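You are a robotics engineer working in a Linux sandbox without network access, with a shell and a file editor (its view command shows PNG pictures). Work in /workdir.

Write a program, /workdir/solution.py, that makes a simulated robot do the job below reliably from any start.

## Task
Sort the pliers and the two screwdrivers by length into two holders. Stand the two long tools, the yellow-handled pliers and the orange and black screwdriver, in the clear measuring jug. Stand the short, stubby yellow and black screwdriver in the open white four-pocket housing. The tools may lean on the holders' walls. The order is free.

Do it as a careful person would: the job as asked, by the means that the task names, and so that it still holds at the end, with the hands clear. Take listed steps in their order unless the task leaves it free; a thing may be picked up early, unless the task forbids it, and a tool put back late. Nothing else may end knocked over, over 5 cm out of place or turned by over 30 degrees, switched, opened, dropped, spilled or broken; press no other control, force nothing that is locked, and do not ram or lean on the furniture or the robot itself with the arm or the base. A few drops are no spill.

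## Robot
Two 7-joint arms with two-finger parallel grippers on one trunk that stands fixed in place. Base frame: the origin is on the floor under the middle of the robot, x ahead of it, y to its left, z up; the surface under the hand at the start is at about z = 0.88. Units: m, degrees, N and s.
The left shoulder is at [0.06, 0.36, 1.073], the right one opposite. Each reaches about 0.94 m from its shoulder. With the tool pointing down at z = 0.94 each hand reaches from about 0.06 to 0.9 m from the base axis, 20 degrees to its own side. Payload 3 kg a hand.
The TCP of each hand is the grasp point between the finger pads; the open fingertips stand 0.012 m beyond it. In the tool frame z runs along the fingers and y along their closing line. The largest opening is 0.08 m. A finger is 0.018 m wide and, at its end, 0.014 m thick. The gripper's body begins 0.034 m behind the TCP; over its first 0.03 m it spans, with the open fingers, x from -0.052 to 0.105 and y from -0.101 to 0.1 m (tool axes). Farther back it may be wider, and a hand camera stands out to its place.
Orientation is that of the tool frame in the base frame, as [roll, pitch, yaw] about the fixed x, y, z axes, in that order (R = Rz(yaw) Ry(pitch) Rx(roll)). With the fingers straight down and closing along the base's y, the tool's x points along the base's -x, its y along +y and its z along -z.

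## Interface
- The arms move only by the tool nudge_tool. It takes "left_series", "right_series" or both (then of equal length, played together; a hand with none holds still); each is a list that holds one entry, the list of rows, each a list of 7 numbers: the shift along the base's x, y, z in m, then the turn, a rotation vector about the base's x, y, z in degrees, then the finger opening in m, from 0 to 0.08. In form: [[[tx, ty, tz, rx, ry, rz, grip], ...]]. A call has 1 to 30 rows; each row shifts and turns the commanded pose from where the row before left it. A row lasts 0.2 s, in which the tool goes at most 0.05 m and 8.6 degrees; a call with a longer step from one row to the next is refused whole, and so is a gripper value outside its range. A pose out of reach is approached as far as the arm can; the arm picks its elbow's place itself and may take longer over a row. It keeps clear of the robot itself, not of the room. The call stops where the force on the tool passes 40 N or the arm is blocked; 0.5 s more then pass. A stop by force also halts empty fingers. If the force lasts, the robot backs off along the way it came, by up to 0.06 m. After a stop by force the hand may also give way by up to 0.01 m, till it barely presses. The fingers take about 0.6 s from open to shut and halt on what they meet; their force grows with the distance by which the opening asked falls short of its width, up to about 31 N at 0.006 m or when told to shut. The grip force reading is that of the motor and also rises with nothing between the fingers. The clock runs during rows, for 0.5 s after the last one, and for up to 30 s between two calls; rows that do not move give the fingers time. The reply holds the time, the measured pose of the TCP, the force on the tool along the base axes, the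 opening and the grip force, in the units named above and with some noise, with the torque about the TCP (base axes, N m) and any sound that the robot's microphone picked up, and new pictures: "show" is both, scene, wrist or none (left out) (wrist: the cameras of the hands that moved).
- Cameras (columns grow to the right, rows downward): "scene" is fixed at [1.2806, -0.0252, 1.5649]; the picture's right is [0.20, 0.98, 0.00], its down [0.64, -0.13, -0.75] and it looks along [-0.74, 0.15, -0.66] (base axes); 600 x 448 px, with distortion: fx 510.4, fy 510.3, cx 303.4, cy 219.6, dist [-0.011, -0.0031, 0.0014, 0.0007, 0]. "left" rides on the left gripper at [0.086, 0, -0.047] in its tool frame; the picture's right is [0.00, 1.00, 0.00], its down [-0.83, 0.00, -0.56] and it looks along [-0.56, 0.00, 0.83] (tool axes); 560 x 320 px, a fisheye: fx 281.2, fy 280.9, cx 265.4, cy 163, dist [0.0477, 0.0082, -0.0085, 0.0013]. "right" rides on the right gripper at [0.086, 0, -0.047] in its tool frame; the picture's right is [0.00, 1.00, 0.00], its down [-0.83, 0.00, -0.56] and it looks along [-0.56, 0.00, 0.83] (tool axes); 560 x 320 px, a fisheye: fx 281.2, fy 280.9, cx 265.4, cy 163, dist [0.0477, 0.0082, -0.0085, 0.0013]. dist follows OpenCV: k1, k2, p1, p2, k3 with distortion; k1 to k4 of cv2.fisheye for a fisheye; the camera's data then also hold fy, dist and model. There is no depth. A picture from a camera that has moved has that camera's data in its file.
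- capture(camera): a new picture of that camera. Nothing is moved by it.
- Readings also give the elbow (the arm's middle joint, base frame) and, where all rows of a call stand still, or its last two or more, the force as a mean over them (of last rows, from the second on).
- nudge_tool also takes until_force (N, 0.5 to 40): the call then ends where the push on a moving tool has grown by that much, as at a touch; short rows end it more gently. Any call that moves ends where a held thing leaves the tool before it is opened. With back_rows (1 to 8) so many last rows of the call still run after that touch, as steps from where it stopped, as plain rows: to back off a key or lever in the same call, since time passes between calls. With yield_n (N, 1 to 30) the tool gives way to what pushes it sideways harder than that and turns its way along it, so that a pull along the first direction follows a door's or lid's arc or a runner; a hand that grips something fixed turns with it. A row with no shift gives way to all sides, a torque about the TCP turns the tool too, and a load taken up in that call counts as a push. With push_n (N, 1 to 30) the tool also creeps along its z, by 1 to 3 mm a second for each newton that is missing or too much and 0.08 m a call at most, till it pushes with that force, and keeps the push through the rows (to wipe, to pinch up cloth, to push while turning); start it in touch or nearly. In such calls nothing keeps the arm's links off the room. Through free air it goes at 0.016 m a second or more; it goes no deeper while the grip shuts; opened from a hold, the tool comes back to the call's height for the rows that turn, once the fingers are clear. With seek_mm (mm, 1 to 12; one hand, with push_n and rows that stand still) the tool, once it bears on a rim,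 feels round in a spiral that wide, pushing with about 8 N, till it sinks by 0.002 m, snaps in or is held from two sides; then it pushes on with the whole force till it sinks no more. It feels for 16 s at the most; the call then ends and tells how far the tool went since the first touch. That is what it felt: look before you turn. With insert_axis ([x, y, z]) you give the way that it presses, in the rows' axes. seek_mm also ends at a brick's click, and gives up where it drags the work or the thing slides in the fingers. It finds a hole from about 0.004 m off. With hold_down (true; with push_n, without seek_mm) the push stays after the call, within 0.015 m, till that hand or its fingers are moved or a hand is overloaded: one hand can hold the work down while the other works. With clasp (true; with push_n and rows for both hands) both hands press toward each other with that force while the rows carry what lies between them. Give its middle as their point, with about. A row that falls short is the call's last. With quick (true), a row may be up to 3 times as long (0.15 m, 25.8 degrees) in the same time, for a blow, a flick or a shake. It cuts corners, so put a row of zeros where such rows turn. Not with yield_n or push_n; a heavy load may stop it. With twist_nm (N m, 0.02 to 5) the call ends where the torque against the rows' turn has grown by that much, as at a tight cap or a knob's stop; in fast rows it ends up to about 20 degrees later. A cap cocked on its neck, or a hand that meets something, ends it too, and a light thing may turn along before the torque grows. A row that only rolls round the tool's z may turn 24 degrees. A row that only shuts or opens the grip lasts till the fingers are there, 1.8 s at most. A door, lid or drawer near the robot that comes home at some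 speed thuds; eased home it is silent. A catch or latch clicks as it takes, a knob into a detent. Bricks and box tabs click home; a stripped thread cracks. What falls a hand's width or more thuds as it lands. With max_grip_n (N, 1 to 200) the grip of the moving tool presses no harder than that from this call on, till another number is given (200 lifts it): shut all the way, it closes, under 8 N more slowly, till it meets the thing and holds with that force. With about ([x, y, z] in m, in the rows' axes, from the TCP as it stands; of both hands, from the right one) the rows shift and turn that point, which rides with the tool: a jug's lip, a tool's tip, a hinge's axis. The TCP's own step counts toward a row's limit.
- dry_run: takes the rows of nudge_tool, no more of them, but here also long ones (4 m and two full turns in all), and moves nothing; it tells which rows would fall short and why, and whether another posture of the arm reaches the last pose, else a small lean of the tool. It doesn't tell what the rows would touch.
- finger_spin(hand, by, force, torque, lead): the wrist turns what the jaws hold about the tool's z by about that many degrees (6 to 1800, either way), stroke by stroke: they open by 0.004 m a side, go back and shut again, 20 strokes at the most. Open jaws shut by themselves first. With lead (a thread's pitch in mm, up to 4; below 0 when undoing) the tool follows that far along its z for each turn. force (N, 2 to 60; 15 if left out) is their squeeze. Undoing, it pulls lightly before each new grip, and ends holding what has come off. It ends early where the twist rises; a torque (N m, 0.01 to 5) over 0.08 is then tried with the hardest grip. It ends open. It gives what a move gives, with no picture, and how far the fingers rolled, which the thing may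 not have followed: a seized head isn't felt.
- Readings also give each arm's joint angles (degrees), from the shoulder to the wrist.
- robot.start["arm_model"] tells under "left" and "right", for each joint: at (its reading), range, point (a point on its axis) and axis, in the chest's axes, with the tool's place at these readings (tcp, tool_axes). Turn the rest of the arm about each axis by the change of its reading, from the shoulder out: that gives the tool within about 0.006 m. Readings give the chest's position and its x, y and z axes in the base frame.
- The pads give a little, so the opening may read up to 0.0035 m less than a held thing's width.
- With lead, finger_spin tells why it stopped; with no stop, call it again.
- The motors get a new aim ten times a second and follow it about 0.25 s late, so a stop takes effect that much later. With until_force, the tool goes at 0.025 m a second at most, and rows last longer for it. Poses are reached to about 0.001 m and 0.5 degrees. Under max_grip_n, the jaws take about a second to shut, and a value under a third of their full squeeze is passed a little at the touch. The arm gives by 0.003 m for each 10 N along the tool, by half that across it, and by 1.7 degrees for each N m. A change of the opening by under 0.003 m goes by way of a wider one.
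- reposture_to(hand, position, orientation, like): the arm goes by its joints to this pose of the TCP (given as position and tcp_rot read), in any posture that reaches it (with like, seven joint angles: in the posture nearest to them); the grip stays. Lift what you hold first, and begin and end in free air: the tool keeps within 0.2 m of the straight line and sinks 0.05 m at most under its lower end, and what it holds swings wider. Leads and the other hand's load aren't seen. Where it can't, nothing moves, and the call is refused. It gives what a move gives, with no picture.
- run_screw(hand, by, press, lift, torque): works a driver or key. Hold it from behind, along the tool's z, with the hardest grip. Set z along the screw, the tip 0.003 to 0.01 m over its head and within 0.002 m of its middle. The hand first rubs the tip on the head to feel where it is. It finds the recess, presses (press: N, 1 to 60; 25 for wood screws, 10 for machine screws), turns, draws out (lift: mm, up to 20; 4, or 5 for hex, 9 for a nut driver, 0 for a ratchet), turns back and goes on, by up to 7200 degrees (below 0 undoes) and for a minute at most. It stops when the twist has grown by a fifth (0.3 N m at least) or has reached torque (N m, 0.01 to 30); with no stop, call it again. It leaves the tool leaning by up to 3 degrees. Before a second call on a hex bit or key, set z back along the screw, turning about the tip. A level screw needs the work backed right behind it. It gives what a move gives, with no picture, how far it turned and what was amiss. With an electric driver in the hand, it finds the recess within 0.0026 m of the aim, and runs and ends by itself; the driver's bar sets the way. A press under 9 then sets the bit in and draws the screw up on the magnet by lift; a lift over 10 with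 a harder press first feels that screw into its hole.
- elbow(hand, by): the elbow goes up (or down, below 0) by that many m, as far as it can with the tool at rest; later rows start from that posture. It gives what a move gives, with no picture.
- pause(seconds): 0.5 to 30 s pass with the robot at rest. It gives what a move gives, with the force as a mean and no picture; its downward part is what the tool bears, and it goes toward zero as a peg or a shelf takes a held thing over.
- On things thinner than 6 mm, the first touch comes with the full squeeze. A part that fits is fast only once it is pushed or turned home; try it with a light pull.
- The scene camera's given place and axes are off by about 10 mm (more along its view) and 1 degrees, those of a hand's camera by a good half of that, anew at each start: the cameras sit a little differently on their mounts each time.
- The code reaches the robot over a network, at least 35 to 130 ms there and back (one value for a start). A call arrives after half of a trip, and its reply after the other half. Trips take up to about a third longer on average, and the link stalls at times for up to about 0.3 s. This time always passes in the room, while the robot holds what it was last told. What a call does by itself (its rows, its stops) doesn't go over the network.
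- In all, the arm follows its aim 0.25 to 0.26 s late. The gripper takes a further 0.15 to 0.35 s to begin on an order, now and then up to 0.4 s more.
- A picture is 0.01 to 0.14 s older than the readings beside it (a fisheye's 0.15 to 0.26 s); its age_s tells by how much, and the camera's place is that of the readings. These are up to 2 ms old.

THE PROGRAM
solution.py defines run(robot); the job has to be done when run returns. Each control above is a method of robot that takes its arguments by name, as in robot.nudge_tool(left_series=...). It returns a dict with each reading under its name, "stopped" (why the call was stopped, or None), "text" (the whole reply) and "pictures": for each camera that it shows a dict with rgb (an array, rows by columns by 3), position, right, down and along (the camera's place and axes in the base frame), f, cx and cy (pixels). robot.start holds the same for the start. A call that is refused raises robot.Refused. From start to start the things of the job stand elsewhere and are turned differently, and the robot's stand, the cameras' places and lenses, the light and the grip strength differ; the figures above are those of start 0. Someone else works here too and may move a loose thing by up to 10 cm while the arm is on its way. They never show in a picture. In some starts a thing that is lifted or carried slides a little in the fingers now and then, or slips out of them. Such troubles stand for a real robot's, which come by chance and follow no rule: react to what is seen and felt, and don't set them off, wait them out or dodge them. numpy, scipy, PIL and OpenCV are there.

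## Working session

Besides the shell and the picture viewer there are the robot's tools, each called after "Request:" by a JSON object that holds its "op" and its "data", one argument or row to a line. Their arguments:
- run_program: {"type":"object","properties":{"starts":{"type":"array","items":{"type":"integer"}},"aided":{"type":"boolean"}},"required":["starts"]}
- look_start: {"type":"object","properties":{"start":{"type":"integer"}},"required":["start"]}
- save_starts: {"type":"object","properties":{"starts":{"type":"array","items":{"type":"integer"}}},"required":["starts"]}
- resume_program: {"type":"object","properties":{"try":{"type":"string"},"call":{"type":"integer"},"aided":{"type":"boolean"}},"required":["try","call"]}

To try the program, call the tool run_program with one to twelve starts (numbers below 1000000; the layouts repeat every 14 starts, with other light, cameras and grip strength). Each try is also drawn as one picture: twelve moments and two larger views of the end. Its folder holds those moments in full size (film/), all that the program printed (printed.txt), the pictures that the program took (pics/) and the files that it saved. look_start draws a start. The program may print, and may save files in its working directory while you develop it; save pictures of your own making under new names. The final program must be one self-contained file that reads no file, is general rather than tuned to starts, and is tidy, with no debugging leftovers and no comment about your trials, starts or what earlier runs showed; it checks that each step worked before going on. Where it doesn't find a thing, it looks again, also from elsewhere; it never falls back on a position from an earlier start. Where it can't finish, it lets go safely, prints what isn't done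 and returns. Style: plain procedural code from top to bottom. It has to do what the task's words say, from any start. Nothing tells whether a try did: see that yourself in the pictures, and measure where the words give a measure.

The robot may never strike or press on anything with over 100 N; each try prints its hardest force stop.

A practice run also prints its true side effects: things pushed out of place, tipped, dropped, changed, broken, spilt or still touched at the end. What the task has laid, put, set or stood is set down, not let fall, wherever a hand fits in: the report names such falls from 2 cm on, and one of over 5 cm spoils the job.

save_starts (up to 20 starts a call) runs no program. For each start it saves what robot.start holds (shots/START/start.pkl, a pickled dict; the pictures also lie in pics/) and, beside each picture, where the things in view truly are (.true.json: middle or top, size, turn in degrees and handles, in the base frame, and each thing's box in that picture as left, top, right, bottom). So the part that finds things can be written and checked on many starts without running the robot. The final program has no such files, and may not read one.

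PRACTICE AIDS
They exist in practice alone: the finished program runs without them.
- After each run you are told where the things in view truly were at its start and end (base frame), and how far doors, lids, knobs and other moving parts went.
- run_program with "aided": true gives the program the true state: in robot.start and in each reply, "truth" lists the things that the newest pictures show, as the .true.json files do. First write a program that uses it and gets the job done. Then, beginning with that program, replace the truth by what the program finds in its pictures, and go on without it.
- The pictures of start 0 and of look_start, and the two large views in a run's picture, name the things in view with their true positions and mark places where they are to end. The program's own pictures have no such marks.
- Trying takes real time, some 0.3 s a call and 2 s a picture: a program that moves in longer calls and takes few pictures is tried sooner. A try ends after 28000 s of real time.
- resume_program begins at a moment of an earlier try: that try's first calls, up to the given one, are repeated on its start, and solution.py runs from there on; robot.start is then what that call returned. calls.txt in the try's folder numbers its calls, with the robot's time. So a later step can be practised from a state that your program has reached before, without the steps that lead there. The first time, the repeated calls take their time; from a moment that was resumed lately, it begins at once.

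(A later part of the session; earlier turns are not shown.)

```bash
cd /workdir; cat src/00_head.py src/10_camera.py src/20_find.py
```

```text
"""Stand the pliers and the long screwdriver in the jug, and the stubby screwdriver in the housing."""
from functools import cache
from itertools import product

import cv2
import numpy as np
from scipy import ndimage
from scipy.optimize import least_squares
from scipy.spatial import KDTree
from scipy.spatial.distance import cdist
from scipy.spatial.transform import Rotation

X, Y, Z = np.eye(3)
TABLE = 0.88
FLOOR = TABLE + 0.004  # inside both holders
RIMS = {"housing": TABLE + 0.05, "jug": TABLE + 0.145}
CARRY = TABLE + 0.16  # tools are carried above this
OVERHEAD = TABLE + 0.24  # above all that stands on the bench
RELEASE = 0.012  # by how much the fingers open to let go in a holder
BENCH = (0.34, 1.08, -0.62, 0.66)  # searched area: x from, x to, y from, y to
SIDES = {"left": 1, "right": -1}
DOWNWARD = np.diag([1.0, -1.0, -1.0])
RANDOM = np.random.default_rng(0)

# Where the left hand takes its pictures of the bench, mirrored for the right: x, y, z, turn from rest, pitch.
VIEWPOINTS = [(0.56, 0.1, 1.2, 0, 0), (0.68, 0.02, 1.18, 50, 5), (0.76, 0.2, 1.18, 0, -5),
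              (0.68, 0.22, 1.18, -85, 15), (0.64, 0.38, 1.2, 80, 25), (0.45, 0.42, 1.22, 0, 0)]

# A tool's frame has its origin at the butt, x toward the tip and z up as it lies; grips, the hinge and the painted
# and dark bands are distances from the butt. lying is the height of its axis on the bench, typical its usual match
# with a picture, and its outline lists (distance from the butt, offset to both sides, radius).
TOOLS = {
    "stubby screwdriver": dict(
        holder="housing", paint="yellow", length=0.095, width=0.036, lying=0.016, hinge=0, typical=0.55,
        end_grips=[0.018], middle_grip=0.024, painted=[(0, 0.01), (0.042, 0.054)], dark=[(0.01, 0.042), (0.08, 0.095)],
        outline=[(0, 0, 0.006), (0.003, 0, 0.012), (0.01, 0, 0.0175), (0.03, 0, 0.017), (0.042, 0, 0.0135),
                 (0.053, 0, 0.0135), (0.055, 0, 0.003), (0.095, 0, 0.003)]),
    "pliers": dict(
        holder="jug", paint="yellow", length=0.173, width=0.055, lying=0.008, hinge=0.138, typical=0.9,
        end_grips=[0.022, 0.017], middle_grip=0.075, painted=[(0, 0.102)], dark=[],
        outline=[(0, 0.0205, 0.0055), (0.045, 0.0205, 0.0065), (0.06, 0.019, 0.0068), (0.08, 0.0165, 0.007),
                 (0.101, 0.0148, 0.0075), (0.104, 0.013, 0.004), (0.12, 0.006, 0.006), (0.158, 0.006, 0.006),
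                 (0.173, 0.003, 0.004)]),
    "long screwdriver": dict(
        holder="jug", paint="orange", length=0.204, width=0.034, lying=0.0155, hinge=0, typical=0.7,
        end_grips=[0.028], middle_grip=0.05, painted=[(0, 0.016), (0.078, 0.104)], dark=[(0.016, 0.078), (0.189, 0.204)],
        outline=[(0, 0, 0.006), (0.004, 0, 0.012), (0.014, 0, 0.0165), (0.058, 0, 0.016), (0.078, 0, 0.0125),
                 (0.102, 0, 0.0125), (0.105, 0, 0.003), (0.204, 0, 0.003)]),
}

STATE = {}  # the latest readings
ORDERED = {"left": 0.08, "right": 0.08}  # the opening that each hand was last told
HELD = {}  # for a hand that holds a tool: its name and its pose in the hand
WORLD = {}  # what has been found: each tool's pose, each holder's (x, y, yaw), the clutter and the known bench
MOUNT = {name: np.zeros(6) for name in ("scene", "left", "right")}  # shift and turn of each camera from its given place


# ---------------------------------------------------------------- geometry and pictures

def turn(axis, degrees):
    return Rotation.from_rotvec(np.radians(degrees) * np.asarray(axis, float)).as_matrix()


def unit(vectors):
    return vectors / (np.linalg.norm(vectors, axis=-1, keepdims=True) + 1e-12)


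def compass(degrees):
    return np.stack([np.cos(np.radians(degrees)), np.sin(np.radians(degrees)), np.zeros_like(degrees)], axis=-1)


def bearing(vectors):
    return np.degrees(np.arctan2(vectors[..., 1], vectors[..., 0]))


def wrap(degrees):
    return (degrees + 180) % 360 - 180


def ramp(values, zero, one):
    return np.clip((values - zero) / (one - zero), 0, 1)


def around(point, reach):
    return point[0] - reach, point[0] + reach, point[1] - reach, point[1] + reach


def compose(pose, local):
    """A pose (place, axes) given within another one, in the outer frame."""
    return pose[0] + pose[1] @ local[0], pose[1] @ local[1]


def inverse(pose):
    return -pose[1].T @ pose[0], pose[1].T


def shifted(pose, shift):
    return pose[0] + shift, pose[1]


def pick(poses, which):
    """One or some of a batch of poses."""
    return poses[0][which], poses[1][which]


def cheapest(costs, count):
    """Indices of the lowest finite costs, in order."""
    return np.argsort(costs)[:min(count, np.isfinite(costs).sum())]


def apart(pose, other):
    """Distance and angle between two poses."""
    return np.linalg.norm(pose[0] - other[0]), np.degrees(Rotation.from_matrix(pose[1] @ other[1].T).magnitude())


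def hand_parts(opening):
    """The hand in its tool frame as rounded boxes (middle, half sizes, radius); the first two are the pads."""
    pads = [(0, side * (opening / 2 + 0.007), -0.002, 0.009, 0.007, 0.014, 0) for side in (1, -1)]
    knuckles = [(0, side * (opening / 2 + 0.016), -0.029, 0.0105, 0.012, 0.012, 0) for side in (1, -1)]
    body = [(0, 0, -0.05, 0.018, 0.097, 0.012, 0.004), (0, 0, -0.076, 0.021, 0.091, 0.016, 0.01),
            (-0.041, 0, -0.07, 0.011, 0.016, 0.023, 0), (0, 0, -0.18, 0, 0, 0.07, 0.048)]
    camera = [(0.0925, 0, -0.07, 0, 0.008, 0, 0.021), (0.055, 0, -0.09, 0.03, 0.015, 0.01, 0)]
    return np.array(pads + knuckles + body + camera)


def camera_pose(view):
    """Place and axes (rows: right, down, along) of a picture's camera, with its mount corrected."""
    axes = np.array([view["right"], view["down"], view["along"]])
    mount = MOUNT[view["camera"]]
    return view["position"] + mount[:3] @ axes, Rotation.from_rotvec(mount[3:]).as_matrix() @ axes


def project(view, points):
    """Columns and rows of points in a picture; points beside or behind the camera fall far outside."""
    place, axes = camera_pose(view)
    x, y, z = np.moveaxis(((points - place) @ axes.T).astype(np.float32), -1, 0)
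    k = view["dist"].astype(np.float32)
    if view["model"] == "fisheye":
        radius = np.hypot(x, y) + 1e-9
        angle = np.minimum(np.arctan2(radius, z), 1.4)
        a2 = angle * angle
        scale = angle * (1 + a2 * (k[0] + a2 * (k[1] + a2 * (k[2] + a2 * k[3])))) / radius
        u, v = x * scale, y * scale
    else:
        depth = np.maximum(z, 0.6 * np.hypot(x, y) + 1e-9)
        x, y = x / depth, y / depth
        r2 = x * x + y * y
        scale = 1 + r2 * (k[0] + r2 * (k[1] + r2 * k[4]))
        u = x * scale + 2 * k[2] * x * y + k[3] * (r2 + 2 * x * x)
        v = y * scale + k[2] * (r2 + 2 * y * y) + 2 * k[3] * x * y
    return u * np.float32(view["f"]) + np.float32(view["cx"]), v * np.float32(view["fy"]) + np.float32(view["cy"])


def sample(image, pixels):
    return cv2.remap(image, *pixels, cv2.INTER_LINEAR)


def level_grid(area, height, step):
    """Points of a level plane; rows run along x and columns along y."""
    x, y = np.meshgrid(np.arange(area[0], area[1], step), np.arange(area[2], area[3], step), indexing="ij")
    return np.dstack([x, y, np.full_like(x, height)])


def make_view(picture, camera, hands):
    """Prepare a picture: take out the colour cast, map its colours and mask the hands, each (pose, opening)."""
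    view = dict(picture, camera=camera)
    view["position"], view["dist"] = np.array(picture["position"]), np.array(picture["dist"])
    rgb = picture["rgb"].astype(np.float32) + 4
    cast = np.median((rgb / rgb.mean(axis=2, keepdims=True)).reshape(-1, 3), axis=0).astype(np.float32)
    rgb /= cast
    view["light"] = np.log(rgb.mean(axis=2))
    red, green, blue = np.moveaxis(rgb, 2, 0)
    view["yellow"] = ramp(1 - blue / green, 0.15, 0.42) * ramp(red / green, 0.9, 1.02) * ramp(red / green, 1.5, 1.35)
    view["orange"] = ramp(1 - green / red, 0.12, 0.33) * ramp(blue / green, 0.98, 0.86)
    view["dark"] = ramp(np.median(view["light"]) - view["light"], 0.05, 0.7) * ramp(blue / red, 0.5, 0.75)
    view["clear"] = np.zeros(rgb.shape[:2], np.float32)
    view["clear"][2:-2, 2:-2] = 1
    signs = np.array(list(product((-1, 1), repeat=3)))
    for (place, axes), opening in hands:
        for part in hand_parts(opening):
            corners = place + (part[:3] + signs * (part[3:6] + part[6] + 0.002)) @ axes.T
            if (unit(corners - view["position"]) @ view["along"]).min() > 0.3:
                cv2.fillConvexPoly(view["clear"], cv2.convexHull(np.column_stack(project(view, corners)).astype(np.int32)), 0)
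    return view


def calibrate(views):
    """Correct the cameras' mounts so that the sight lines to features seen in several pictures meet."""
    step = 0.0013
    grid = level_grid((BENCH[0], BENCH[1] + 0.15, *BENCH[2:]), TABLE + 0.03, step)
    sift, features = cv2.SIFT_create(contrastThreshold=0.02), []
    for view in views:
        pixels = project(view, grid)
        image = np.clip((sample(view["light"], pixels) - np.median(view["light"])) * 90 + 140, 0, 255).astype(np.uint8)
        mask = cv2.erode((sample(view["clear"], pixels) > 0.9).astype(np.uint8), np.ones((9, 9)))
        found = {point.pt: cv2.KeyPoint(*point.pt, point.size, 0, point.response, point.octave)
                 for point in sift.detect(image, mask) if point.size < 12}
        found, looks = sift.compute(image, list(found.values()))
        if len(found) > 10:
            spots = grid[0, 0] + step * np.array([(point.pt[1], point.pt[0], 0) for point in found])
            place, axes = camera_pose(view)
            features.append((view, spots, unit((spots - place) @ axes.T), unit(looks)))
    pairs = []
    for index, (view_a, spots_a, rays_a, looks_a) in enumerate(features):
        for view_b, spots_b, rays_b, looks_b in features[:index]:
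            if np.linalg.norm(view_a["position"] - view_b["position"]) < 0.05:
                continue
            likeness = looks_a @ looks_b.T - (np.linalg.norm(spots_a[:, None] - spots_b, axis=2) > 0.07)
            partner = likeness.argmax(axis=1)
            second, first = np.sort(likeness, axis=1)[:, -2:].T
            good = (likeness.argmax(axis=0)[partner] == np.arange(len(partner))) & (first > 0.88)
            good &= 1 - first < 0.6 * (1 - second)
            if good.sum() > 3:
                pairs.append((view_a, rays_a[good], view_b, rays_b[partner[good]]))

    def misses(mounts):
        MOUNT.update(zip(MOUNT, mounts.reshape(-1, 6)))
        result = [mounts / np.tile([0.01, 0.01, 0.01, 0.02, 0.02, 0.02], 3) * 0.2]
        for view_a, rays_a, view_b, rays_b in pairs:
            (place_a, axes_a), (place_b, axes_b) = camera_pose(view_a), camera_pose(view_b)
            a, b, base = rays_a @ axes_a, rays_b @ axes_b, place_b - place_a
            normal_a, normal_b = np.cross(base, a), np.cross(base, b)
            spread = np.sqrt((normal_a ** 2 + normal_b ** 2).sum(axis=1))
            result.append(view_a["f"] * (normal_a * b).sum(axis=1) / spread)
        return np.concatenate(result)

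    mounts = np.concatenate(list(MOUNT.values()))
    for tolerance in (4.0, 1.2, 0.4):
        mounts = least_squares(misses, mounts, loss="cauchy", f_scale=tolerance, x_scale=0.01, max_nfev=12).x
    return int((np.abs(misses(mounts)[18:]) < 0.6).sum())


# ---------------------------------------------------------------- finding things

def optimise(score, spread, rounds=12, count=100):
    """Offsets, drawn at first with the given spread about zero, that make a batched score largest."""
    centre, spread = np.zeros(len(spread)), np.array(spread, float)
    shape, best = np.diag(spread), (-np.inf, centre)
    for _ in range(rounds):
        trials = centre + RANDOM.normal(size=(count, len(shape))) @ shape
        trials[0], trials[1] = centre, best[1]
        scores = score(trials)
        elite = trials[np.argsort(-scores)[:count // 8]]
        best = float(scores.max()), elite[0]
        centre = elite.mean(axis=0)
        shape = np.vstack([(elite - centre) / np.sqrt(len(elite)), 0.45 * shape])
    return best


def template_peaks(layers, step, angles, count):
    """Best (x, y, yaw) of a flat template. A layer is (field, points, weights); complex ones hold doubled directions."""
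    best, best_yaw = -np.inf, 0
    for yaw in angles:
        total = 0
        for field, points, weights in layers:
            cells = np.rint(points[:, :2] @ turn(Z, yaw)[:2, :2].T / step).astype(int)
            half = np.abs(cells).max()
            kernel = np.zeros((2 * half + 1,) * 2, complex)
            directed = np.iscomplexobj(field)
            np.add.at(kernel, tuple((cells + half).T), weights * (np.exp(2j * np.radians(yaw)) if directed else 1))
            for part in (np.real, np.imag) if directed else (np.real,):
                total = total + cv2.filter2D(part(field).astype(np.float32), -1, part(kernel).astype(np.float32),
                                             borderType=cv2.BORDER_CONSTANT)
        best_yaw, best = np.where(total > best, yaw, best_yaw), np.maximum(total, best)
    peaks = np.argwhere(best == ndimage.maximum_filter(best, int(0.04 / step)))
    peaks = peaks[np.argsort(-best[tuple(peaks.T)])[:count]]
    return [(BENCH[0] + row * step, BENCH[2] + column * step, float(best_yaw[row, column])) for row, column in peaks]


def tool_stations(tool, step):
    """Cross-sections along a tool in its own frame: centres, radii, and how the centres move as its hinge opens."""
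    along, offset, radius = np.array(tool["outline"]).T
    s = np.arange(step / 2, tool["length"], step)
    sides = (1, -1) if tool["hinge"] else (1,)
    centres = np.vstack([np.column_stack([s, side * np.interp(s, along, offset), 0 * s]) for side in sides])
    levers = np.sign(centres[:, 1:2]) * np.abs(tool["hinge"] - centres[:, :1]) * Y * np.radians(1)
    return centres, np.tile(np.interp(s, along, radius), len(sides)), levers


@cache
def tool_probes(name):
    """Points on and just beside a tool: centres, levers, steps across and toward the eye, weights of paint and dark."""
    tool = TOOLS[name]
    centres, radii, levers = tool_stations(tool, 0.002 if tool["dark"] else 0.004)
    painted, dark = (np.any([(centres[:, 0] > a) & (centres[:, 0] < b) for a, b in bands + [(0, 0)]], axis=0)
                     for bands in (tool["painted"], tool["dark"]))
    bordering = np.convolve(painted, np.ones(5), "same") > 0
    probes = []
    for centre, radius, lever, is_painted, is_dark, borders in zip(centres, radii, levers, painted, dark, bordering):
        if not (borders or is_dark):
            continue
        for share in (-0.72, 0, 0.72):
            probes.append([*centre, *lever, share * radius, np.sqrt(1 - share ** 2) * radius,
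                           1 if is_painted else -0.6 * borders, is_dark])
        for side in (-1, 1):
            probes.append([*centre, *lever, side * (radius + 0.003), 0, -0.75 * is_painted, -0.75 * is_dark])
        if centre[0] == centres[0, 0]:
            probes += [[*(centre - X * back), *lever, across, 0, -0.6, 0]
                       for back in (0.003, 0.005) for across in (-0.003, 0, 0.003)]
    centres, levers, steps, weights = np.split(np.array(probes), (3, 6, 8), axis=1)
    return centres, levers, steps, weights / np.maximum(np.maximum(weights, 0).sum(axis=0), 1)


def cap_match(view, tool, butts, axes):
    """How well a picture shows the painted end of a screwdriver's handle as a disc, and how much of that is seen."""
    ring = compass(np.arange(0, 360, 30))[:, :2]
    steps = np.vstack([0.3 * ring, 0.72 * ring, 1.2 * ring]) * tool["width"] / 2
    weights = np.repeat((1 / 36, 1 / 18, -1 / 14), len(ring))
    sight = unit(butts - camera_pose(view)[0])
    across = unit(np.cross(sight, view["down"]))
    pixels = project(view, (butts + 0.007 * axes)[:, None] + steps @ np.stack([across, np.cross(sight, across)], axis=1))
    clear = sample(view["clear"], pixels)
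    return (sample(view[tool["paint"]], pixels) * clear) @ weights, clear @ np.maximum(weights, 0)


def tool_match(views, name, butts, frames, spreads, least_seen=0.6):
    """How well each pose of a tool explains the pictures: about 1 where it is, about 0 elsewhere."""
    tool = TOOLS[name]
    centres, levers, steps, weights = tool_probes(name)
    centres = butts[:, None] + (centres + spreads[:, None, None] * levers) @ frames.transpose(0, 2, 1)
    axes, total = frames[:, :, 0], 0
    for view in views:
        sight = unit(butts - camera_pose(view)[0])
        across = unit(np.cross(sight, axes))
        pixels = project(view, centres + steps @ np.stack([across, np.cross(across, axes)], axis=1))
        clear = sample(view["clear"], pixels)
        match = (sample(view[tool["paint"]], pixels) * clear) @ weights[:, 0] / tool["typical"]
        if tool["dark"]:
            match *= 0.7 + 0.5 * np.clip((sample(view["dark"], pixels) * clear) @ weights[:, 1], 0, 0.7)
        result = np.array([match, clear @ np.maximum(weights[:, 0], 0)])
        end_on = ramp((sight * axes).sum(axis=1), 0.7, 0.9) * (not tool["hinge"])
        total = total + result + (end_on * (cap_match(view, tool, butts, axes) - result) if end_on.any() else 0)
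    return total[0] / np.maximum(total[1], least_seen)


def best_views(views, point, count):
    """The views that show a point nearest, leaving out those that do not show it."""
    showing = [view for view in views if sample(view["clear"], project(view, point[None, None]))[0, 0] > 0.5]
    return sorted(showing, key=lambda view: np.linalg.norm(view["position"] - point) / view["f"])[:count] or views[:1]


def fit_tool(views, name, pose, pivot, basis, shifts, turns, opening=0, rounds=12, least_seen=0.6):
    """Refine a tool's pose by shifts along and turns about a basis' axes through a pivot, and by opening its hinge."""
    def moved(offsets):
        turned = Rotation.from_rotvec(offsets[:, 3:6] @ basis.T, degrees=True).as_matrix()
        spreads = np.clip(spread_of(pose) + offsets[:, 6], 0, 16)
        return pivot + offsets[:, :3] @ basis.T + turned @ (pose[0] - pivot), turned @ pose[1], spreads

    sizes = [*shifts, *turns, opening if TOOLS[name]["hinge"] else 0]
    score, offset = optimise(lambda offsets: tool_match(views, name, *moved(offsets), least_seen), sizes, rounds)
    return score, tuple(part[0] for part in moved(offset[None]))


def spread_of(pose):
    """By how many degrees each handle of a hinged tool stands open; a pose without that entry is shut."""
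    return pose[2] if len(pose) > 2 else 0.0


def spreads_of(name):
    return (0, 4, 8, 12) if TOOLS[name]["hinge"] else (0,)


def find_lying_tool(views, name, raised=0.0):
    """Score and pose of a tool that lies on the bench, or on something about so much higher."""
    tool, step = TOOLS[name], 0.003
    height = TABLE + tool["lying"] + raised
    grid, paint, seen = level_grid(BENCH, height + 0.005, step), 0, 0
    for view in views:
        pixels = project(view, grid)
        clear = sample(view["clear"], pixels)
        paint, seen = paint + sample(view[tool["paint"]], pixels) * clear, seen + clear
    centres, levers, steps, weights = tool_probes(name)
    middle, fits = tool["painted"][-1][1] / 2, []
    for spread in spreads_of(name):
        layer = paint / np.maximum(seen, 1), centres + spread * levers + steps[:, :1] * Y - middle * X, weights[:, 0]
        for (x, y, yaw), flip in product(template_peaks([layer], step, range(0, 360, 10), 2 if spread else 3), (0, 180)):
            pivot, frame = np.array([x, y, height]), turn(Z, yaw + flip)
            near = best_views(views, pivot, 5)
            fits.append((*fit_tool(near, name, (pivot - middle * frame[:, 0], frame, spread), pivot, frame,
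                                   (0.004, 0.004, raised and 0.012), (0, raised and 15, 6), 1, 4 if raised else 3), near))
    _, pose, near = max(fits, key=lambda fit: fit[0])
    return fit_tool(near, name, pose, pose[0] + middle * pose[1][:, 0], pose[1],
                    (0.003, 0.002, raised and 0.008), (raised and 8, raised and 8, 3), 1)


def find_standing_tool(views, name, holder):
    """Score and pose of a tool that has its tip on the floor of a holder."""
    x, y, yaw = WORLD[holder]
    length, count = TOOLS[name]["length"], 5000
    room, most = ((0.095, 0.032, 0), 55) if holder == "housing" else ((0.025, 0.025, 0), 30)
    tips = (RANDOM.uniform(-1, 1, (count, 3)) * room) @ turn(Z, yaw).T + (x, y, FLOOR)
    frames = Rotation.from_euler("ZYZ", RANDOM.uniform(0, (360, most, 360), (count, 3)), degrees=True).as_matrix() @ turn(Y, 90)
    poses = tips - length * frames[:, :, 0], frames, RANDOM.choice(spreads_of(name), count)
    near = best_views(views, np.array([x, y, RIMS[holder]]), 6)

    def refined(pose, rounds):
        level = np.column_stack([X, Y, pose[1][:, 0]])
        return fit_tool(near, name, pose, pose[0] + length * pose[1][:, 0], level, (0.005, 0.005, 0), (2.5, 2.5, 12), 2, rounds)

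    fits = [refined([part[index] for part in poses], 5) for index in np.argsort(-tool_match(near, name, *poses))[:6]]
    return refined(max(fits, key=lambda fit: fit[0])[1], 12)


def is_standing(name):
    """Whether a tool, as last seen, stands in its holder."""
    holder = TOOLS[name]["holder"]
    if name not in WORLD or holder not in WORLD:
        return False
    (butt, frame), (x, y, yaw) = WORLD[name][:2], WORLD[holder]
    middle = (butt + TOOLS[name]["length"] / 2 * frame[:, 0] - (x, y, 0)) @ turn(Z, yaw)
    inside = (np.abs(middle[:2]) < (0.1, 0.037)).all() if holder == "housing" else np.hypot(*middle[:2]) < 0.052
    return bool(inside and -frame[2, 0] > np.cos(np.radians(45)))


def edge_field(views, area, height, step, kind):
    """Mean over the views of the edges in a level plane, as complex directions.

    "line": any edge, by its doubled angle; "ridge": bright lines, likewise; "step": edges with their sign.
    """
    grid, total, seen = level_grid(area, height, step), 0, 0
    for view in views:
        pixels = project(view, grid)
        clear = cv2.erode(np.floor(sample(view["clear"], pixels) + 0.01), np.ones((3, 3) if kind == "step" else (7, 7)))
        light = cv2.GaussianBlur(sample(view["light"], pixels), (0, 0), max(0.0012 / step, 0.6))
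        gx, gy = np.gradient(light * np.float32(0.002 / step))
        if kind == "ridge":
            (gxx, gxy), gyy = np.gradient(gx), np.gradient(gy, axis=1)
            field, floor = (gyy - gxx - 2j * gxy) * np.float32(0.002 / step), 0.03
        elif kind == "line":
            field, floor = (gx + 1j * gy) ** 2, 0.012 ** 2
        else:
            field, floor = gx + 1j * gy, 0.02
        total, seen = total + clear * field / (np.abs(field) + floor), seen + clear
    return total / (seen + (3 if kind == "step" else 1))


def holder_outlines(name):
    """A holder's level edges in its own frame: (height, kind of edge, points, directions across the edge)."""
    def straight(start, end):
        points = np.linspace(start, end, int(np.linalg.norm(np.subtract(end, start)) / 0.003))
        return np.column_stack([points, np.full(len(points), bearing(np.subtract(end, start)) + 90)])

    def ring(radius):
        angle = np.linspace(-np.pi, np.pi, 90, endpoint=False)
        points = radius(angle) * np.exp(1j * angle)
        across = np.angle(np.roll(points, -1) - np.roll(points, 1), deg=True) + 90
        return np.column_stack([points.real, points.imag, across])

    if name == "housing":
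        a, b = 0.0985, 0.0355
        rim = [straight((-a, s * b), (a, s * b)) for s in (1, -1)] + [straight((s * a, -b), (s * a, b)) for s in (1, -1)]
        dividers = [straight((x, -0.025), (x, 0.025)) for x in (-0.0485, 0, 0.0485)]
        return [(TABLE + 0.049, "ridge", np.vstack(rim)), (TABLE + 0.03, "ridge", np.vstack(dividers))]
    rim = ring(lambda angle: 0.0585 + 0.0115 * ramp(np.abs(angle), 2.3, np.pi) ** 2)
    handle = [straight((0.064, side), (0.09, side)) for side in (0.009, -0.009)]
    base = [ring(lambda angle, r=r: r)[::2] for r in (0.038, 0.041, 0.046)]
    return [(TABLE + 0.144, "line", np.vstack([rim, *handle])), (TABLE + 0.003, "line", np.vstack(base))]


def fit_holder(views, name, guess, reach=0.004):
    """Score and (x, y, yaw) of a holder close to a guess."""
    area, step, layers = around(guess, 0.13), 0.001, []
    for height, kind, edges in holder_outlines(name):
        field = edge_field(views, area, height, step, kind)
        layers.append((cv2.GaussianBlur(np.dstack([field.real, field.imag]).astype(np.float32), (0, 0), 1.0), edges))

    def score(offsets):
        x, y, yaw = (offsets + guess).T[:, :, None]
        parts = []
        for field, edges in layers:
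            points = (edges[:, 0] + 1j * edges[:, 1]) * np.exp(1j * np.radians(yaw)) + (x - area[0]) + 1j * (y - area[2])
            found = sample(field, (np.float32(points.imag / step), np.float32(points.real / step)))
            doubled = 2 * np.radians(edges[:, 2] + yaw)
            parts.append((found[..., 0] * np.cos(doubled) + found[..., 1] * np.sin(doubled)).mean(axis=1))
        return np.mean(parts, axis=0)

    value, offset = optimise(score, (reach, reach, 4 if name == "housing" else 0), 8)
    if name == "jug":
        turns = offset + np.arange(0, 360, 5)[:, None] * Z
        guess = guess + turns[score(turns).argmax()]
        value, offset = optimise(score, (0.001, 0.001, 4), 6)
    return value, guess + offset


def find_holder(views, name):
    """Score and (x, y, yaw) of the housing or the jug; the jug's yaw points to its handle."""
    step, layers = 0.0025, []
    for height, kind, edges in holder_outlines(name):
        field = edge_field(views, BENCH, height, step, kind)
        layers.append((ndimage.gaussian_filter(field, 0.6), edges, np.exp(2j * np.radians(edges[:, 2])) / len(edges)))
    angles = range(0, 180, 4) if name == "housing" else range(0, 360, 45)
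    guesses = template_peaks(layers, step, angles, 8)
    if name in WORLD:
        guesses = [WORLD[name], *sorted(guesses, key=lambda guess: np.linalg.norm((guess - WORLD[name])[:2]) > 0.15)]
    fits = [fit_holder(best_views(views, np.array([x, y, TABLE + 0.03]), 8), name, np.array([x, y, yaw]))
            for x, y, yaw in guesses[:4]]
    near = [name in WORLD and np.linalg.norm((found - WORLD[name])[:2]) < 0.15 for _, found in fits]
    return fits[np.argmax([fit[0] for fit in fits] + 0.1 * np.array(near))]


def find_clutter(views):
    """Points on the upper edges of whatever stands on the bench: where the edges of many pictures coincide."""
    step, heights = 0.003, np.arange(TABLE - 0.006, TABLE + 0.23, 0.005)
    agreement = np.array([cv2.GaussianBlur(np.abs(edge_field(views, BENCH, height, step, "step")), (0, 0), 0.8)
                          for height in heights])
    cells = np.argwhere((agreement > 0.38) & (agreement == ndimage.maximum_filter1d(agreement, 7, axis=0)))
    values = agreement[tuple(cells.T)]
    points = np.column_stack([BENCH[0] + cells[:, 1] * step, BENCH[2] + cells[:, 2] * step, heights[cells[:, 0]]])
    wins = seen = 0
    for view in views:
        best = np.zeros_like(view["clear"])
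        pixels = tuple(np.clip(np.rint(part).astype(int), 0, size - 1) for part, size in zip(project(view, points)[::-1], best.shape))
        np.maximum.at(best, pixels, values)
        wins = wins + view["clear"][pixels] * (values > cv2.dilate(best, np.ones((3, 3)))[pixels] - 0.04)
        seen = seen + view["clear"][pixels]
    sure = (wins >= 3) & (wins > seen / 2) & (points[:, 2] > TABLE + 0.02)
    solid = np.zeros(agreement.shape, bool)
    solid[tuple(cells[sure].T)] = True
    labels = ndimage.label(ndimage.maximum_filter(solid, (1, 2, 2)), np.ones((3, 3, 3)))[0][tuple(cells[sure].T)]
    return points[sure][np.bincount(labels)[labels] >= 120]
```

```bash
cd /workdir; cat src/30_motion.py src/40_plan.py
```

```text
# ---------------------------------------------------------------- moving the arms

def attitude(heading, roll=0, pitch=0):
    """Axes of a hand whose camera side faces the heading; pitch tilts the fingers from straight down to that side."""
    return Rotation.from_euler("ZXY", [heading, roll, -pitch], degrees=True).as_matrix() @ DOWNWARD


def hand_pose(hand):
    return np.array(STATE[hand + "_position"]), Rotation.from_euler("xyz", STATE[hand + "_tcp_rot"], degrees=True).as_matrix()


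def other_hand(hand):
    return "right" if hand == "left" else "left"


def shoulder(hand):
    return np.array([0.06, 0.36 * SIDES[hand], 1.073])


def rest_pose(hand):
    return np.array([0.45, 0.42 * SIDES[hand], 1.22]), attitude(180)


def wrist_place(hand, pose):
    along = pose[1][..., 2]
    flange = pose[0] - 0.207 * along
    back = shoulder(hand) - flange
    return flange + 0.088 * unit(back - along * (back * along).sum(axis=-1, keepdims=True))


def hand_angles(hand, pose, last_joint=-45):
    """Heading, roll and pitch, the heading in the turn that goes with about this angle of the last joint."""
    heading, roll, pitch = Rotation.from_matrix(pose[1] @ DOWNWARD).as_euler("ZXY", degrees=True).T
    expected = bearing(pose[0] - shoulder(hand)) + 180 + SIDES[hand] * last_joint
    return expected + wrap(heading - expected), roll, -pitch


def poses_along(hand, path, step, swing):
    """Poses from the present one through those of a path, at most a step and a swing apart."""
    poses = [hand_pose(hand)]
    last = np.array([*poses[0][0], *hand_angles(hand, poses[0], STATE[hand + "_joint angles"][6])])
    for pose in path:
        goal = np.array([*pose[0], *hand_angles(hand, pose)])
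        if abs(wrap(goal[3] - last[3])) < 12:
            goal[3] = last[3] + wrap(goal[3] - last[3])
        count = int(max(np.linalg.norm(goal[:3] - last[:3]) / step, np.linalg.norm(goal[3:] - last[3:]) / swing)) + 1
        poses += [(values[:3], attitude(*values[3:])) for values in np.linspace(last, goal, count + 1)[1:]]
        last = goal
    return poses


def series(hand, poses):
    rows = [[*(b[0] - a[0]).tolist(), *Rotation.from_matrix(b[1] @ a[1].T).as_rotvec(degrees=True).tolist(), ORDERED[hand]]
            for a, b in zip(poses, poses[1:])]
    return {hand + "_series": [rows]}


def in_reach(robot, hand, path):
    try:
        return "every row is in reach" in robot.dry_run(**series(hand, poses_along(hand, path, 1.0, 35)))["text"]
    except robot.Refused:
        return False


def still_holding(hand):
    """Whether a hand holds its tool; one that has slipped out is forgotten."""
    if hand in HELD and STATE[hand + "_grip_width"] < 0.5 * TOOLS[HELD[hand][0]]["width"]:
        print(f"Slipped out of the {hand} hand: the {HELD.pop(hand)[0]}.")
    return hand in HELD


def move(robot, hand, path, step=0.04, **options):
    """Take a hand through the poses of a path; tells whether it arrived with all that it held."""
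    loaded = hand in HELD
    poses = poses_along(hand, path, step, min(7, 240 * step))
    poses.append(poses[-1])
    for first in range(0, len(poses) - 1, 20):
        part = poses[first:first + 21]
        try:
            STATE.update(robot.nudge_tool(**series(hand, part), **options))
        except robot.Refused:
            return False
        distance, angle = apart(hand_pose(hand), part[-1])
        if still_holding(hand) != loaded or STATE["stopped"] or distance > 0.012 or angle > 4:
            return False
    return True


def move_gently(robot, hand, pose, force):
    """Go to a pose precisely and slowly, stopping at a touch."""
    for _ in range(2):
        distance, angle = apart(hand_pose(hand), pose)
        if (distance > 0.0008 or angle > 0.6) and not move(robot, hand, [pose], 0.01, until_force=force):
            return False
    return True


def set_fingers(robot, hand, opening):
    ORDERED[hand] = float(np.clip(opening, 0, 0.08))
    STATE.update(robot.nudge_tool(**series(hand, [hand_pose(hand)] * 5)))


def tool_spheres(name, pose):
    centres, radii, levers = tool_stations(TOOLS[name], 0.006)
    return np.column_stack([pose[0] + (centres + spread_of(pose) * levers) @ pose[1].T, radii])


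def part_bottoms(pose, opening):
    parts, up = hand_parts(opening), pose[1][..., 2, :]
    return pose[0][..., 2:] + up @ parts[:, :3].T - np.abs(up) @ parts[:, 3:6].T - parts[:, 6]


def raised(pose, height, load=None):
    """The pose, lifted if need be so that the hand and its load (name, pose in the hand) are above a height."""
    lowest = part_bottoms(pose, 0.08).min()
    if load:
        spheres = tool_spheres(load[0], compose(pose, load[1]))
        lowest = min(lowest, (spheres[:, 2] - spheres[:, 3]).min())
    return shifted(pose, max(0, height - lowest) * Z)


def routes(hand, goal, height, load=None):
    """Paths to a goal that cross the bench above a height: straight, or with the turn made where the arm is at ease."""
    start, end = raised(hand_pose(hand), height, load), raised(goal, height, load)
    yield [start, end, goal]
    for radius in (0.58, 0.48):
        turning = []
        for pose in (start, end):
            heading = hand_angles(hand, pose)[0]
            pitch = hand_angles(hand, start)[2] if load else 0
            place = shoulder(hand) * (1, 1, 0) + radius * compass(bearing(pose[0] - shoulder(hand))) + TABLE * Z
            turning.append(raised((place, attitude(heading, 0, pitch)), height, load))
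        yield [start, *turning, end, goal]


def find_route(robot, hand, goal, onward=(), height=OVERHEAD, load=None):
    """A path to the goal that the arm can follow, and go on from through the onward poses; None if there is none."""
    return next((path for path in routes(hand, goal, height, load) if in_reach(robot, hand, [*path, *onward])), None)


def park(robot, hand):
    """Take an empty hand up and aside, and its arm into the usual posture."""
    goal, usual = rest_pose(hand), robot.start[hand + "_joint angles"]
    if apart(hand_pose(hand), goal)[0] > 0.01 or apart(hand_pose(hand), goal)[1] > 3:
        move(robot, hand, find_route(robot, hand, goal) or [raised(hand_pose(hand), OVERHEAD)])
    ORDERED[hand] = 0.08
    twisted = np.abs(np.subtract(STATE[hand + "_joint angles"], usual)[[2, 4]]).max() > 35
    if (twisted or apart(hand_pose(hand), goal)[0] > 0.02) and hand_pose(hand)[0][2] > OVERHEAD:
        try:
            STATE.update(robot.reposture_to(hand=hand, position=goal[0].tolist(), orientation=[180, 0, 180], like=list(usual)))
        except robot.Refused:
            print(f"The {hand} arm could not take its usual posture.")


# ---------------------------------------------------------------- planning

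def holder_spheres(name):
    """A holder's upper edges, and the jug's wall and handle, as spheres (x, y, z, radius)."""
    x, y, yaw = WORLD[name]
    spheres = [(u, v, height, 0.0015) for height, _, edges in holder_outlines(name) for u, v, _ in edges[::2]]
    if name == "jug":
        spheres += [(*(0.0375 + 0.021 * share) * compass(angle)[:2], FLOOR + 0.14 * share, 0.0015)
                    for share in np.linspace(0.1, 0.9, 9) for angle in range(0, 360, 12)]
        spheres += [(radius, 0, RIMS[name] - 0.014, 0.014) for radius in (0.075, 0.085, 0.095)]
    spheres = np.array(spheres)
    spheres[:, :3] = spheres[:, :3] @ turn(Z, yaw).T + (x, y, 0)
    return spheres


def known_spheres(handled=None):
    """The holders and tools that have been found, but for the handled one, each as spheres."""
    return [holder_spheres(name) if name in RIMS else tool_spheres(name, WORLD[name])
            for name in (*RIMS, *TOOLS) if name in WORLD and name != handled]


def obstacles(handled):
    return np.vstack([WORLD["clutter"], *known_spheres(handled)])


def sphere_gap(spheres, others):
    return (cdist(spheres[:, :3], others[:, :3]) - spheres[:, 3:] - others[:, 3]).min()


def hand_gap(hand, path, opening, spheres):
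    """Least distance along a path, or each of a batch, from hand and wrist to the spheres and the bench."""
    places, axes = (np.array(part) for part in zip(*path))
    poses = places.reshape(-1, 3), axes.reshape(-1, 3, 3)
    bottoms, wrists = part_bottoms(poses, opening), wrist_place(hand, poses)
    gaps = np.minimum(bottoms[:, 2:].min(axis=1) + 0.005, wrists[:, 2] - 0.06) - TABLE
    boxes = [(poses[0] + poses[1] @ part[:3], part[3:6], part[6]) for part in hand_parts(opening)]
    tree = KDTree(spheres[:, :3])
    for middles, half, radius in [*boxes, (wrists, np.zeros(3), 0.065)]:
        reach = np.linalg.norm(half) + radius + 0.025
        near = KDTree(middles).sparse_distance_matrix(tree, reach, output_type="ndarray")
        which, others = near["i"], spheres[near["j"]]
        beyond = np.abs(np.einsum("ni,nij->nj", others[:, :3] - middles[which], poses[1][which])) - half
        distances = np.linalg.norm(np.maximum(beyond, 0), axis=1) + np.minimum(beyond.max(axis=1), 0)
        np.minimum.at(gaps, which, distances - radius - others[:, 3])
    return gaps.reshape(places.shape[:-1]).min(axis=0)


def gap_cost(gap, least, ample):
    return np.where(gap < least, np.inf, 4 * ramp(gap, ample, least) ** 2)


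def reach_cost(hand, pose):
    """How near the arm comes to its limits at one pose or many: stretched, folded, twisted or tilted."""
    stretch = np.linalg.norm(wrist_place(hand, pose) - shoulder(hand), axis=-1)
    middle = bearing(pose[0] - shoulder(hand)) + 180 - 45 * SIDES[hand]
    twist = np.abs(wrap(hand_angles(hand, pose)[0] - middle))
    tilt = np.degrees(np.arccos(np.clip(-pose[1][..., 2, 2], -1, 1)))
    cost = 2 * ramp(stretch, 0.65, 0.712) ** 2 + 3 * ramp(stretch, 0.38, 0.28)
    cost = cost + 3 * ramp(twist, 135, 170) + 2 * ramp(tilt, 48, 72)
    return np.where((stretch > 0.712) | (stretch < 0.28) | (twist > 170) | (tilt > 72), np.inf, cost)


def level_pose(name):
    """A tool lying flat with its butt over the origin. A spot is a shift and turn, in the plane, of this pose."""
    return (TABLE + TOOLS[name]["lying"]) * Z, np.eye(3)


def grasp_opening(name, grip):
    return min(0.08, TOOLS[name]["width"] + 0.024 + abs(np.sin(np.radians(grip[1]))) * 0.04)


def grasp_pose(name, lying, grip):
    """The hand's pose at a tool for a grip: (distance from the butt, heading, roll, pitch) in the tool's frame."""
    pose = compose(lying, (grip[0] * X, attitude(*grip[1:])))
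    return shifted(pose, max(0, TABLE + 0.002 - part_bottoms(pose, grasp_opening(name, grip))[:2].min()) * Z)


def seated(lying, pose):
    """A tool's pose in the hand once the fingers have shut on it and drawn it into line."""
    butt, frame = compose(inverse(pose), lying)
    axis, across = unit(frame[:, 0] * (1, 0, 1)), Y * np.sign(frame[1, 1])
    return butt * (1, 0, 1), np.column_stack([axis, across, np.cross(axis, across)])


def lifting_path(name, lying, pose, tipping):
    """Poses that take a tool off the bench. Tipped up about its tip first, its weight cannot turn it in the fingers."""
    if not tipping:
        return [shifted(pose, 0.03 * Z)]
    held, axis, length = seated(lying, pose), lying[1][:, 0], TOOLS[name]["length"]
    path = []
    for angle in np.linspace(0, max(0, 58 - np.degrees(np.arcsin(-axis[2]))), 5)[1:]:
        tipped = pose[0], turn(unit(np.cross(Z, axis)), angle) @ pose[1]
        butt, frame = compose(tipped, held)
        path.append(shifted(tipped, (lying[0][2] - butt[2] + length * (axis[2] - frame[2, 0]) + 0.003) * Z))
    return path


def grasp_cost(name, lying, hand, grip, spheres, tipping, spots=(np.zeros((1, 3)), np.eye(3)[None])):
    """Costs of coming down on a tool with a grip and lifting it, where it is or moved to each of the spots."""
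    pose = grasp_pose(name, lying, grip)
    lifting = lifting_path(name, lying, pose, tipping)
    extremes = pose, raised(pose, OVERHEAD), lifting[-1], raised(lifting[-1], CARRY, (name, seated(lying, pose)))
    costs = np.max([reach_cost(hand, compose(spots, extreme)) for extreme in extremes], axis=0)
    outline = tool_spheres(name, (np.zeros(3), np.eye(3), spread_of(lying)))
    if (outline[:, 1] + outline[:, 3])[np.abs(outline[:, 0] - grip[0]) < 0.012].max() > 0.036:
        costs += np.inf
    able = np.isfinite(costs)
    if able.any():
        path = [shifted(pose, height * Z) for height in (0, 0.02, 0.045, 0.07, 0.1, 0.13, 0.17)] + lifting
        path = [compose(pick(spots, able), step) for step in path]
        costs[able] += gap_cost(hand_gap(hand, path, grasp_opening(name, grip), spheres), 0.003, 0.018)
    return costs


def grasp_route(robot, name, lying, hand, grip, tipping):
    pose = grasp_pose(name, lying, grip)
    lifted = lifting_path(name, lying, pose, tipping)[-1]
    onward = [pose, lifted, raised(lifted, CARRY, (name, seated(lying, pose)))]
    return find_route(robot, hand, shifted(pose, 0.09 * Z), onward)


def stances(name, holder, count):
    """Random poses of a tool with its tip down in a holder, close to how it will come to rest, and their costs."""
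    x, y, yaw = WORLD[holder]
    spin = RANDOM.uniform(0, 360, count)
    if holder == "housing":
        corner = RANDOM.choice((-1, 1), (count, 3)) * (1, 1, 0)
        toward, lean = unit(corner) @ turn(Z, yaw).T, np.full(count, 13.0)
        tips = (corner * (0.083, 0.02, 0)) @ turn(Z, yaw).T - toward * 0.046 * np.tan(np.radians(lean))[:, None]
        costs = np.zeros(count)
    else:
        toward, lean = compass(RANDOM.uniform(0, 360, count)), RANDOM.uniform(4, 24, count)
        back, aside = RANDOM.uniform(-0.005, 0.025, count), RANDOM.uniform(-0.026, 0.026, count)
        tips = aside[:, None] * np.cross(Z, toward) - back[:, None] * toward
        resting = np.degrees(np.arctan2(back + np.sqrt(0.043 ** 2 - aside ** 2), RIMS[holder] - FLOOR))
        costs = (resting - lean) / 8 + np.abs(aside) / 0.03
        costs[(np.hypot(back, aside) > 0.028) | (lean > resting - 2)] = np.inf
        if TOOLS[name]["hinge"]:
            costs += 2 * np.abs(np.sin(np.radians(spin - bearing(toward))))
    frames = (Rotation.from_rotvec(np.cross(Z, toward) * lean[:, None], degrees=True)
              * Rotation.from_rotvec(spin[:, None] * Z, degrees=True)).as_matrix() @ turn(Y, 90)
    return (tips + (x, y, FLOOR) - TOOLS[name]["length"] * frames[:, :, 0], frames), costs


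def entry_height(name):
    """Height that a tool's tip has to clear at its holder: the rim, and the tools that stand in it already."""
    holder = TOOLS[name]["holder"]
    tops = [tool_spheres(other, WORLD[other])[:, 2].max() + 0.008
            for other in TOOLS if other != name and TOOLS[other]["holder"] == holder and is_standing(other)]
    return max([RIMS[holder], *tops]) + 0.015


def insertion(name, stance, held):
    """The hand's poses with the tool over its holder, down on its floor, and moved over to lean as in the stance."""
    leaning, axis = compose(stance, inverse(held)), stance[1][..., 0]
    down = shifted(leaning, (0.011 if TOOLS[name]["holder"] == "housing" else 0) * unit(axis * (1, 1, 0)))
    return shifted(down, axis * (entry_height(name) - FLOOR) / axis[..., 2:]), down, leaning


def placements(name, hand, held):
    """Stances that a hand can give a tool held like this without touching anything, as (cost, stance), best first."""
    holder, spheres = TOOLS[name]["holder"], obstacles(name)
    options, costs = stances(name, holder, 600 if holder == "housing" else 30000)
    entry, down, leaning = insertion(name, options, held)
    arrival = shifted(entry, max(0, CARRY - entry_height(name)) * Z)
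    costs += np.maximum(reach_cost(hand, down), reach_cost(hand, arrival))
    path = [leaning, *((place, down[1]) for place in np.linspace(down[0], entry[0], 5)),
            shifted(entry, 0.03 * Z), shifted(entry, 0.06 * Z)]
    best = cheapest(costs, 4000)
    for count, steps in ((200, path[:1]), (200, path)):
        if len(best):
            gaps = hand_gap(hand, [pick(step, best) for step in steps], TOOLS[name]["width"] + RELEASE, spheres)
            totals = costs[best] + gap_cost(gaps, 0.002, 0.014)
            best, totals = best[cheapest(totals, count)], np.sort(totals)
    inside = spheres[np.linalg.norm(spheres[:, :2] - WORLD[holder][:2], axis=1) < 0.12]
    found = []
    for rank, index in enumerate(best):
        stance, cost = pick(options, index), totals[rank]
        if holder == "jug":
            rise = entry[0][index] - down[0][index]
            passing = np.vstack([tool_spheres(name, shifted(stance, share * rise)) for share in (0, 0.15, 0.4)])
            cost += gap_cost(sphere_gap(passing, inside), 0.002, 0.008)
        if np.isfinite(cost):
            found.append((cost, stance))
    return sorted(found, key=lambda entry: entry[0])


def carrying_route(robot, hand, goal, onward, load):
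    """Like find_route, with a load that has to pass clear of what stands on the bench."""
    spheres = obstacles(load[0])
    for height in (CARRY, CARRY + 0.035, OVERHEAD):
        for path in routes(hand, goal, height, load):
            crossing = [pose for pose in poses_along(hand, path[:-1], 0.03, 12)
                        if raised(pose, height - 0.01, load)[0][2] == pose[0][2]]
            carried = np.vstack([tool_spheres(load[0], compose(pose, load[1])) for pose in crossing])
            clear = min(hand_gap(hand, crossing, 0.06, spheres), sphere_gap(carried, spheres)) > 0.01
            if clear and in_reach(robot, hand, [*path, *onward]):
                return path
    return None


def choose_placement(robot, name, hand, held, options):
    """The best of the placements that the arm can reach from where it is, as (stance, path to its entry), or None."""
    tried = []
    for _, stance in options:
        entry, pose, _ = insertion(name, stance, held)
        if len(tried) < 6 and all(apart(pose, other)[1] > 8 for other in tried):
            tried.append(pose)
            path = carrying_route(robot, hand, entry, [pose], (name, held))
            if path:
                return stance, path
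    return None


def standing_ways(name):
    """Hands and end grips with which a tool could be stood in its holder: (cost, hand, grip, placements)."""
    ways, level = [], level_pose(name)
    for hand, (rank, distance), pitch in product(SIDES, enumerate(TOOLS[name]["end_grips"]), (45, 36, 26)):
        grip = distance, 0, 0, pitch
        options = placements(name, hand, seated(level, grasp_pose(name, level, grip)))
        if options:
            ways.append((options[0][0] + 0.8 * rank + (45 - pitch) / 40, hand, grip, options))
    return ways


def choose_way(robot, name, lying, ways, limit):
    """The cheapest way below a limit to take a tool from where it lies into its holder: (hand, grip, None) or None."""
    spheres = obstacles(name)
    costs = np.array([cost + grasp_cost(name, lying, hand, grip, spheres, True)[0] for cost, hand, grip, _ in ways])
    for index in cheapest(costs, len(ways)):
        _, hand, grip, options = ways[index]
        if options and costs[index] < limit and grasp_route(robot, name, lying, hand, grip, True):
            if choose_placement(robot, name, hand, seated(lying, grasp_pose(name, lying, grip)), options):
                return hand, grip, None
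            options.clear()
    return None


def free_spots(name, count):
    """Random spots at which a tool would lie on the bench well clear of everything else."""
    spheres, (low, high) = obstacles(name), WORLD["bench"]
    butts = np.column_stack([RANDOM.uniform(low, high, (count, 2)), np.zeros(count)])
    frames = Rotation.from_rotvec(RANDOM.uniform(0, 360, (count, 1)) * Z, degrees=True).as_matrix()
    lines = (butts[:, None] + np.linspace(0, TOOLS[name]["length"], 12)[:, None] * frames[:, None, :, 0])[..., :2]
    gaps = KDTree(spheres[:, :2]).query(lines)[0].min(axis=1) - TOOLS[name]["width"] / 2
    return pick((butts, frames), (gaps > 0.03) & ((lines > low + 0.01) & (lines < high - 0.01)).all(axis=(1, 2)))


def middle_grips(name):
    """Hands and grips with which a tool could be carried as it lies, as (cost, hand, grip), best first."""
    spheres, found = obstacles(name), []
    for hand, shift, side, skew, roll, pitch in product(SIDES, (0, -0.2, 0.2, 0.35), (0, 180), (0, -25, 25),
                                                        (0, -10, 10), (0, -25, 25)):
        grip = TOOLS[name]["middle_grip"] * (1 + shift), side + skew, roll, pitch
        oddness = 2 * abs(shift) + abs(skew) / 12 + abs(roll) / 6 + abs(pitch) / 30
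        if oddness < 4:
            found.append((oddness + grasp_cost(name, WORLD[name], hand, grip, spheres, False)[0], hand, grip))
    return sorted(entry for entry in found if np.isfinite(entry[0]))


def choose_relay(robot, name, ways, limit):
    """How to lay a tool where a way below the limit can take it: (hand, middle grip, pose to lay it in) or None."""
    spheres, lying, level = obstacles(name), WORLD[name], level_pose(name)
    spots = free_spots(name, 5000)
    ways = [way for way in ways if way[3] and way[0] < limit]
    if not (ways and len(spots[0])):
        return None
    costs = np.min([cost + grasp_cost(name, level, hand, grip, spheres, True, spots)
                    for cost, hand, grip, _ in ways], axis=0)
    costs[costs >= limit] = np.inf
    front = WORLD["bench"][0][0]
    costs += 2 * ramp(spots[0][:, 0], front + 0.08, front) + 2 * np.linalg.norm((spots[0] - lying[0])[:, :2], axis=1)
    costs += np.abs(wrap(bearing(spots[1][:, :, 0]) - bearing(lying[1][:, 0]))) / 200
    best = cheapest(costs, 300)
    plans = []
    for cost, hand, grip in middle_grips(name)[:16] if len(best) else []:
        totals = cost + costs[best] + grasp_cost(name, level, hand, grip, spheres, False, pick(spots, best))
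        plans += [(totals[index], hand, grip, best[index]) for index in cheapest(totals, 3)]
    for _, hand, grip, index in sorted(plans):
        spot = compose(pick(spots, index), level)
        if (all(grasp_route(robot, name, pose, hand, grip, False) for pose in (lying, spot))
                and choose_way(robot, name, spot, ways, limit)):
            return hand, grip, spot
    return None


def choose_plan(robot, name):
    """Hand and grip for a tool, and where to lay it first if it is awkward to stand up from where it lies."""
    ways = standing_ways(name)
    trace("ways", name, [(round(float(w[0]), 1), w[1][0], w[2][0], w[2][3]) for w in sorted(ways, key=lambda w: w[0])[:4]])
    easy = min((way[0] for way in ways), default=0) + 4
    return (choose_way(robot, name, WORLD[name], ways, easy) or choose_relay(robot, name, ways, easy - 1.5)
            or choose_way(robot, name, WORLD[name], ways, np.inf) or choose_relay(robot, name, ways, np.inf))
```

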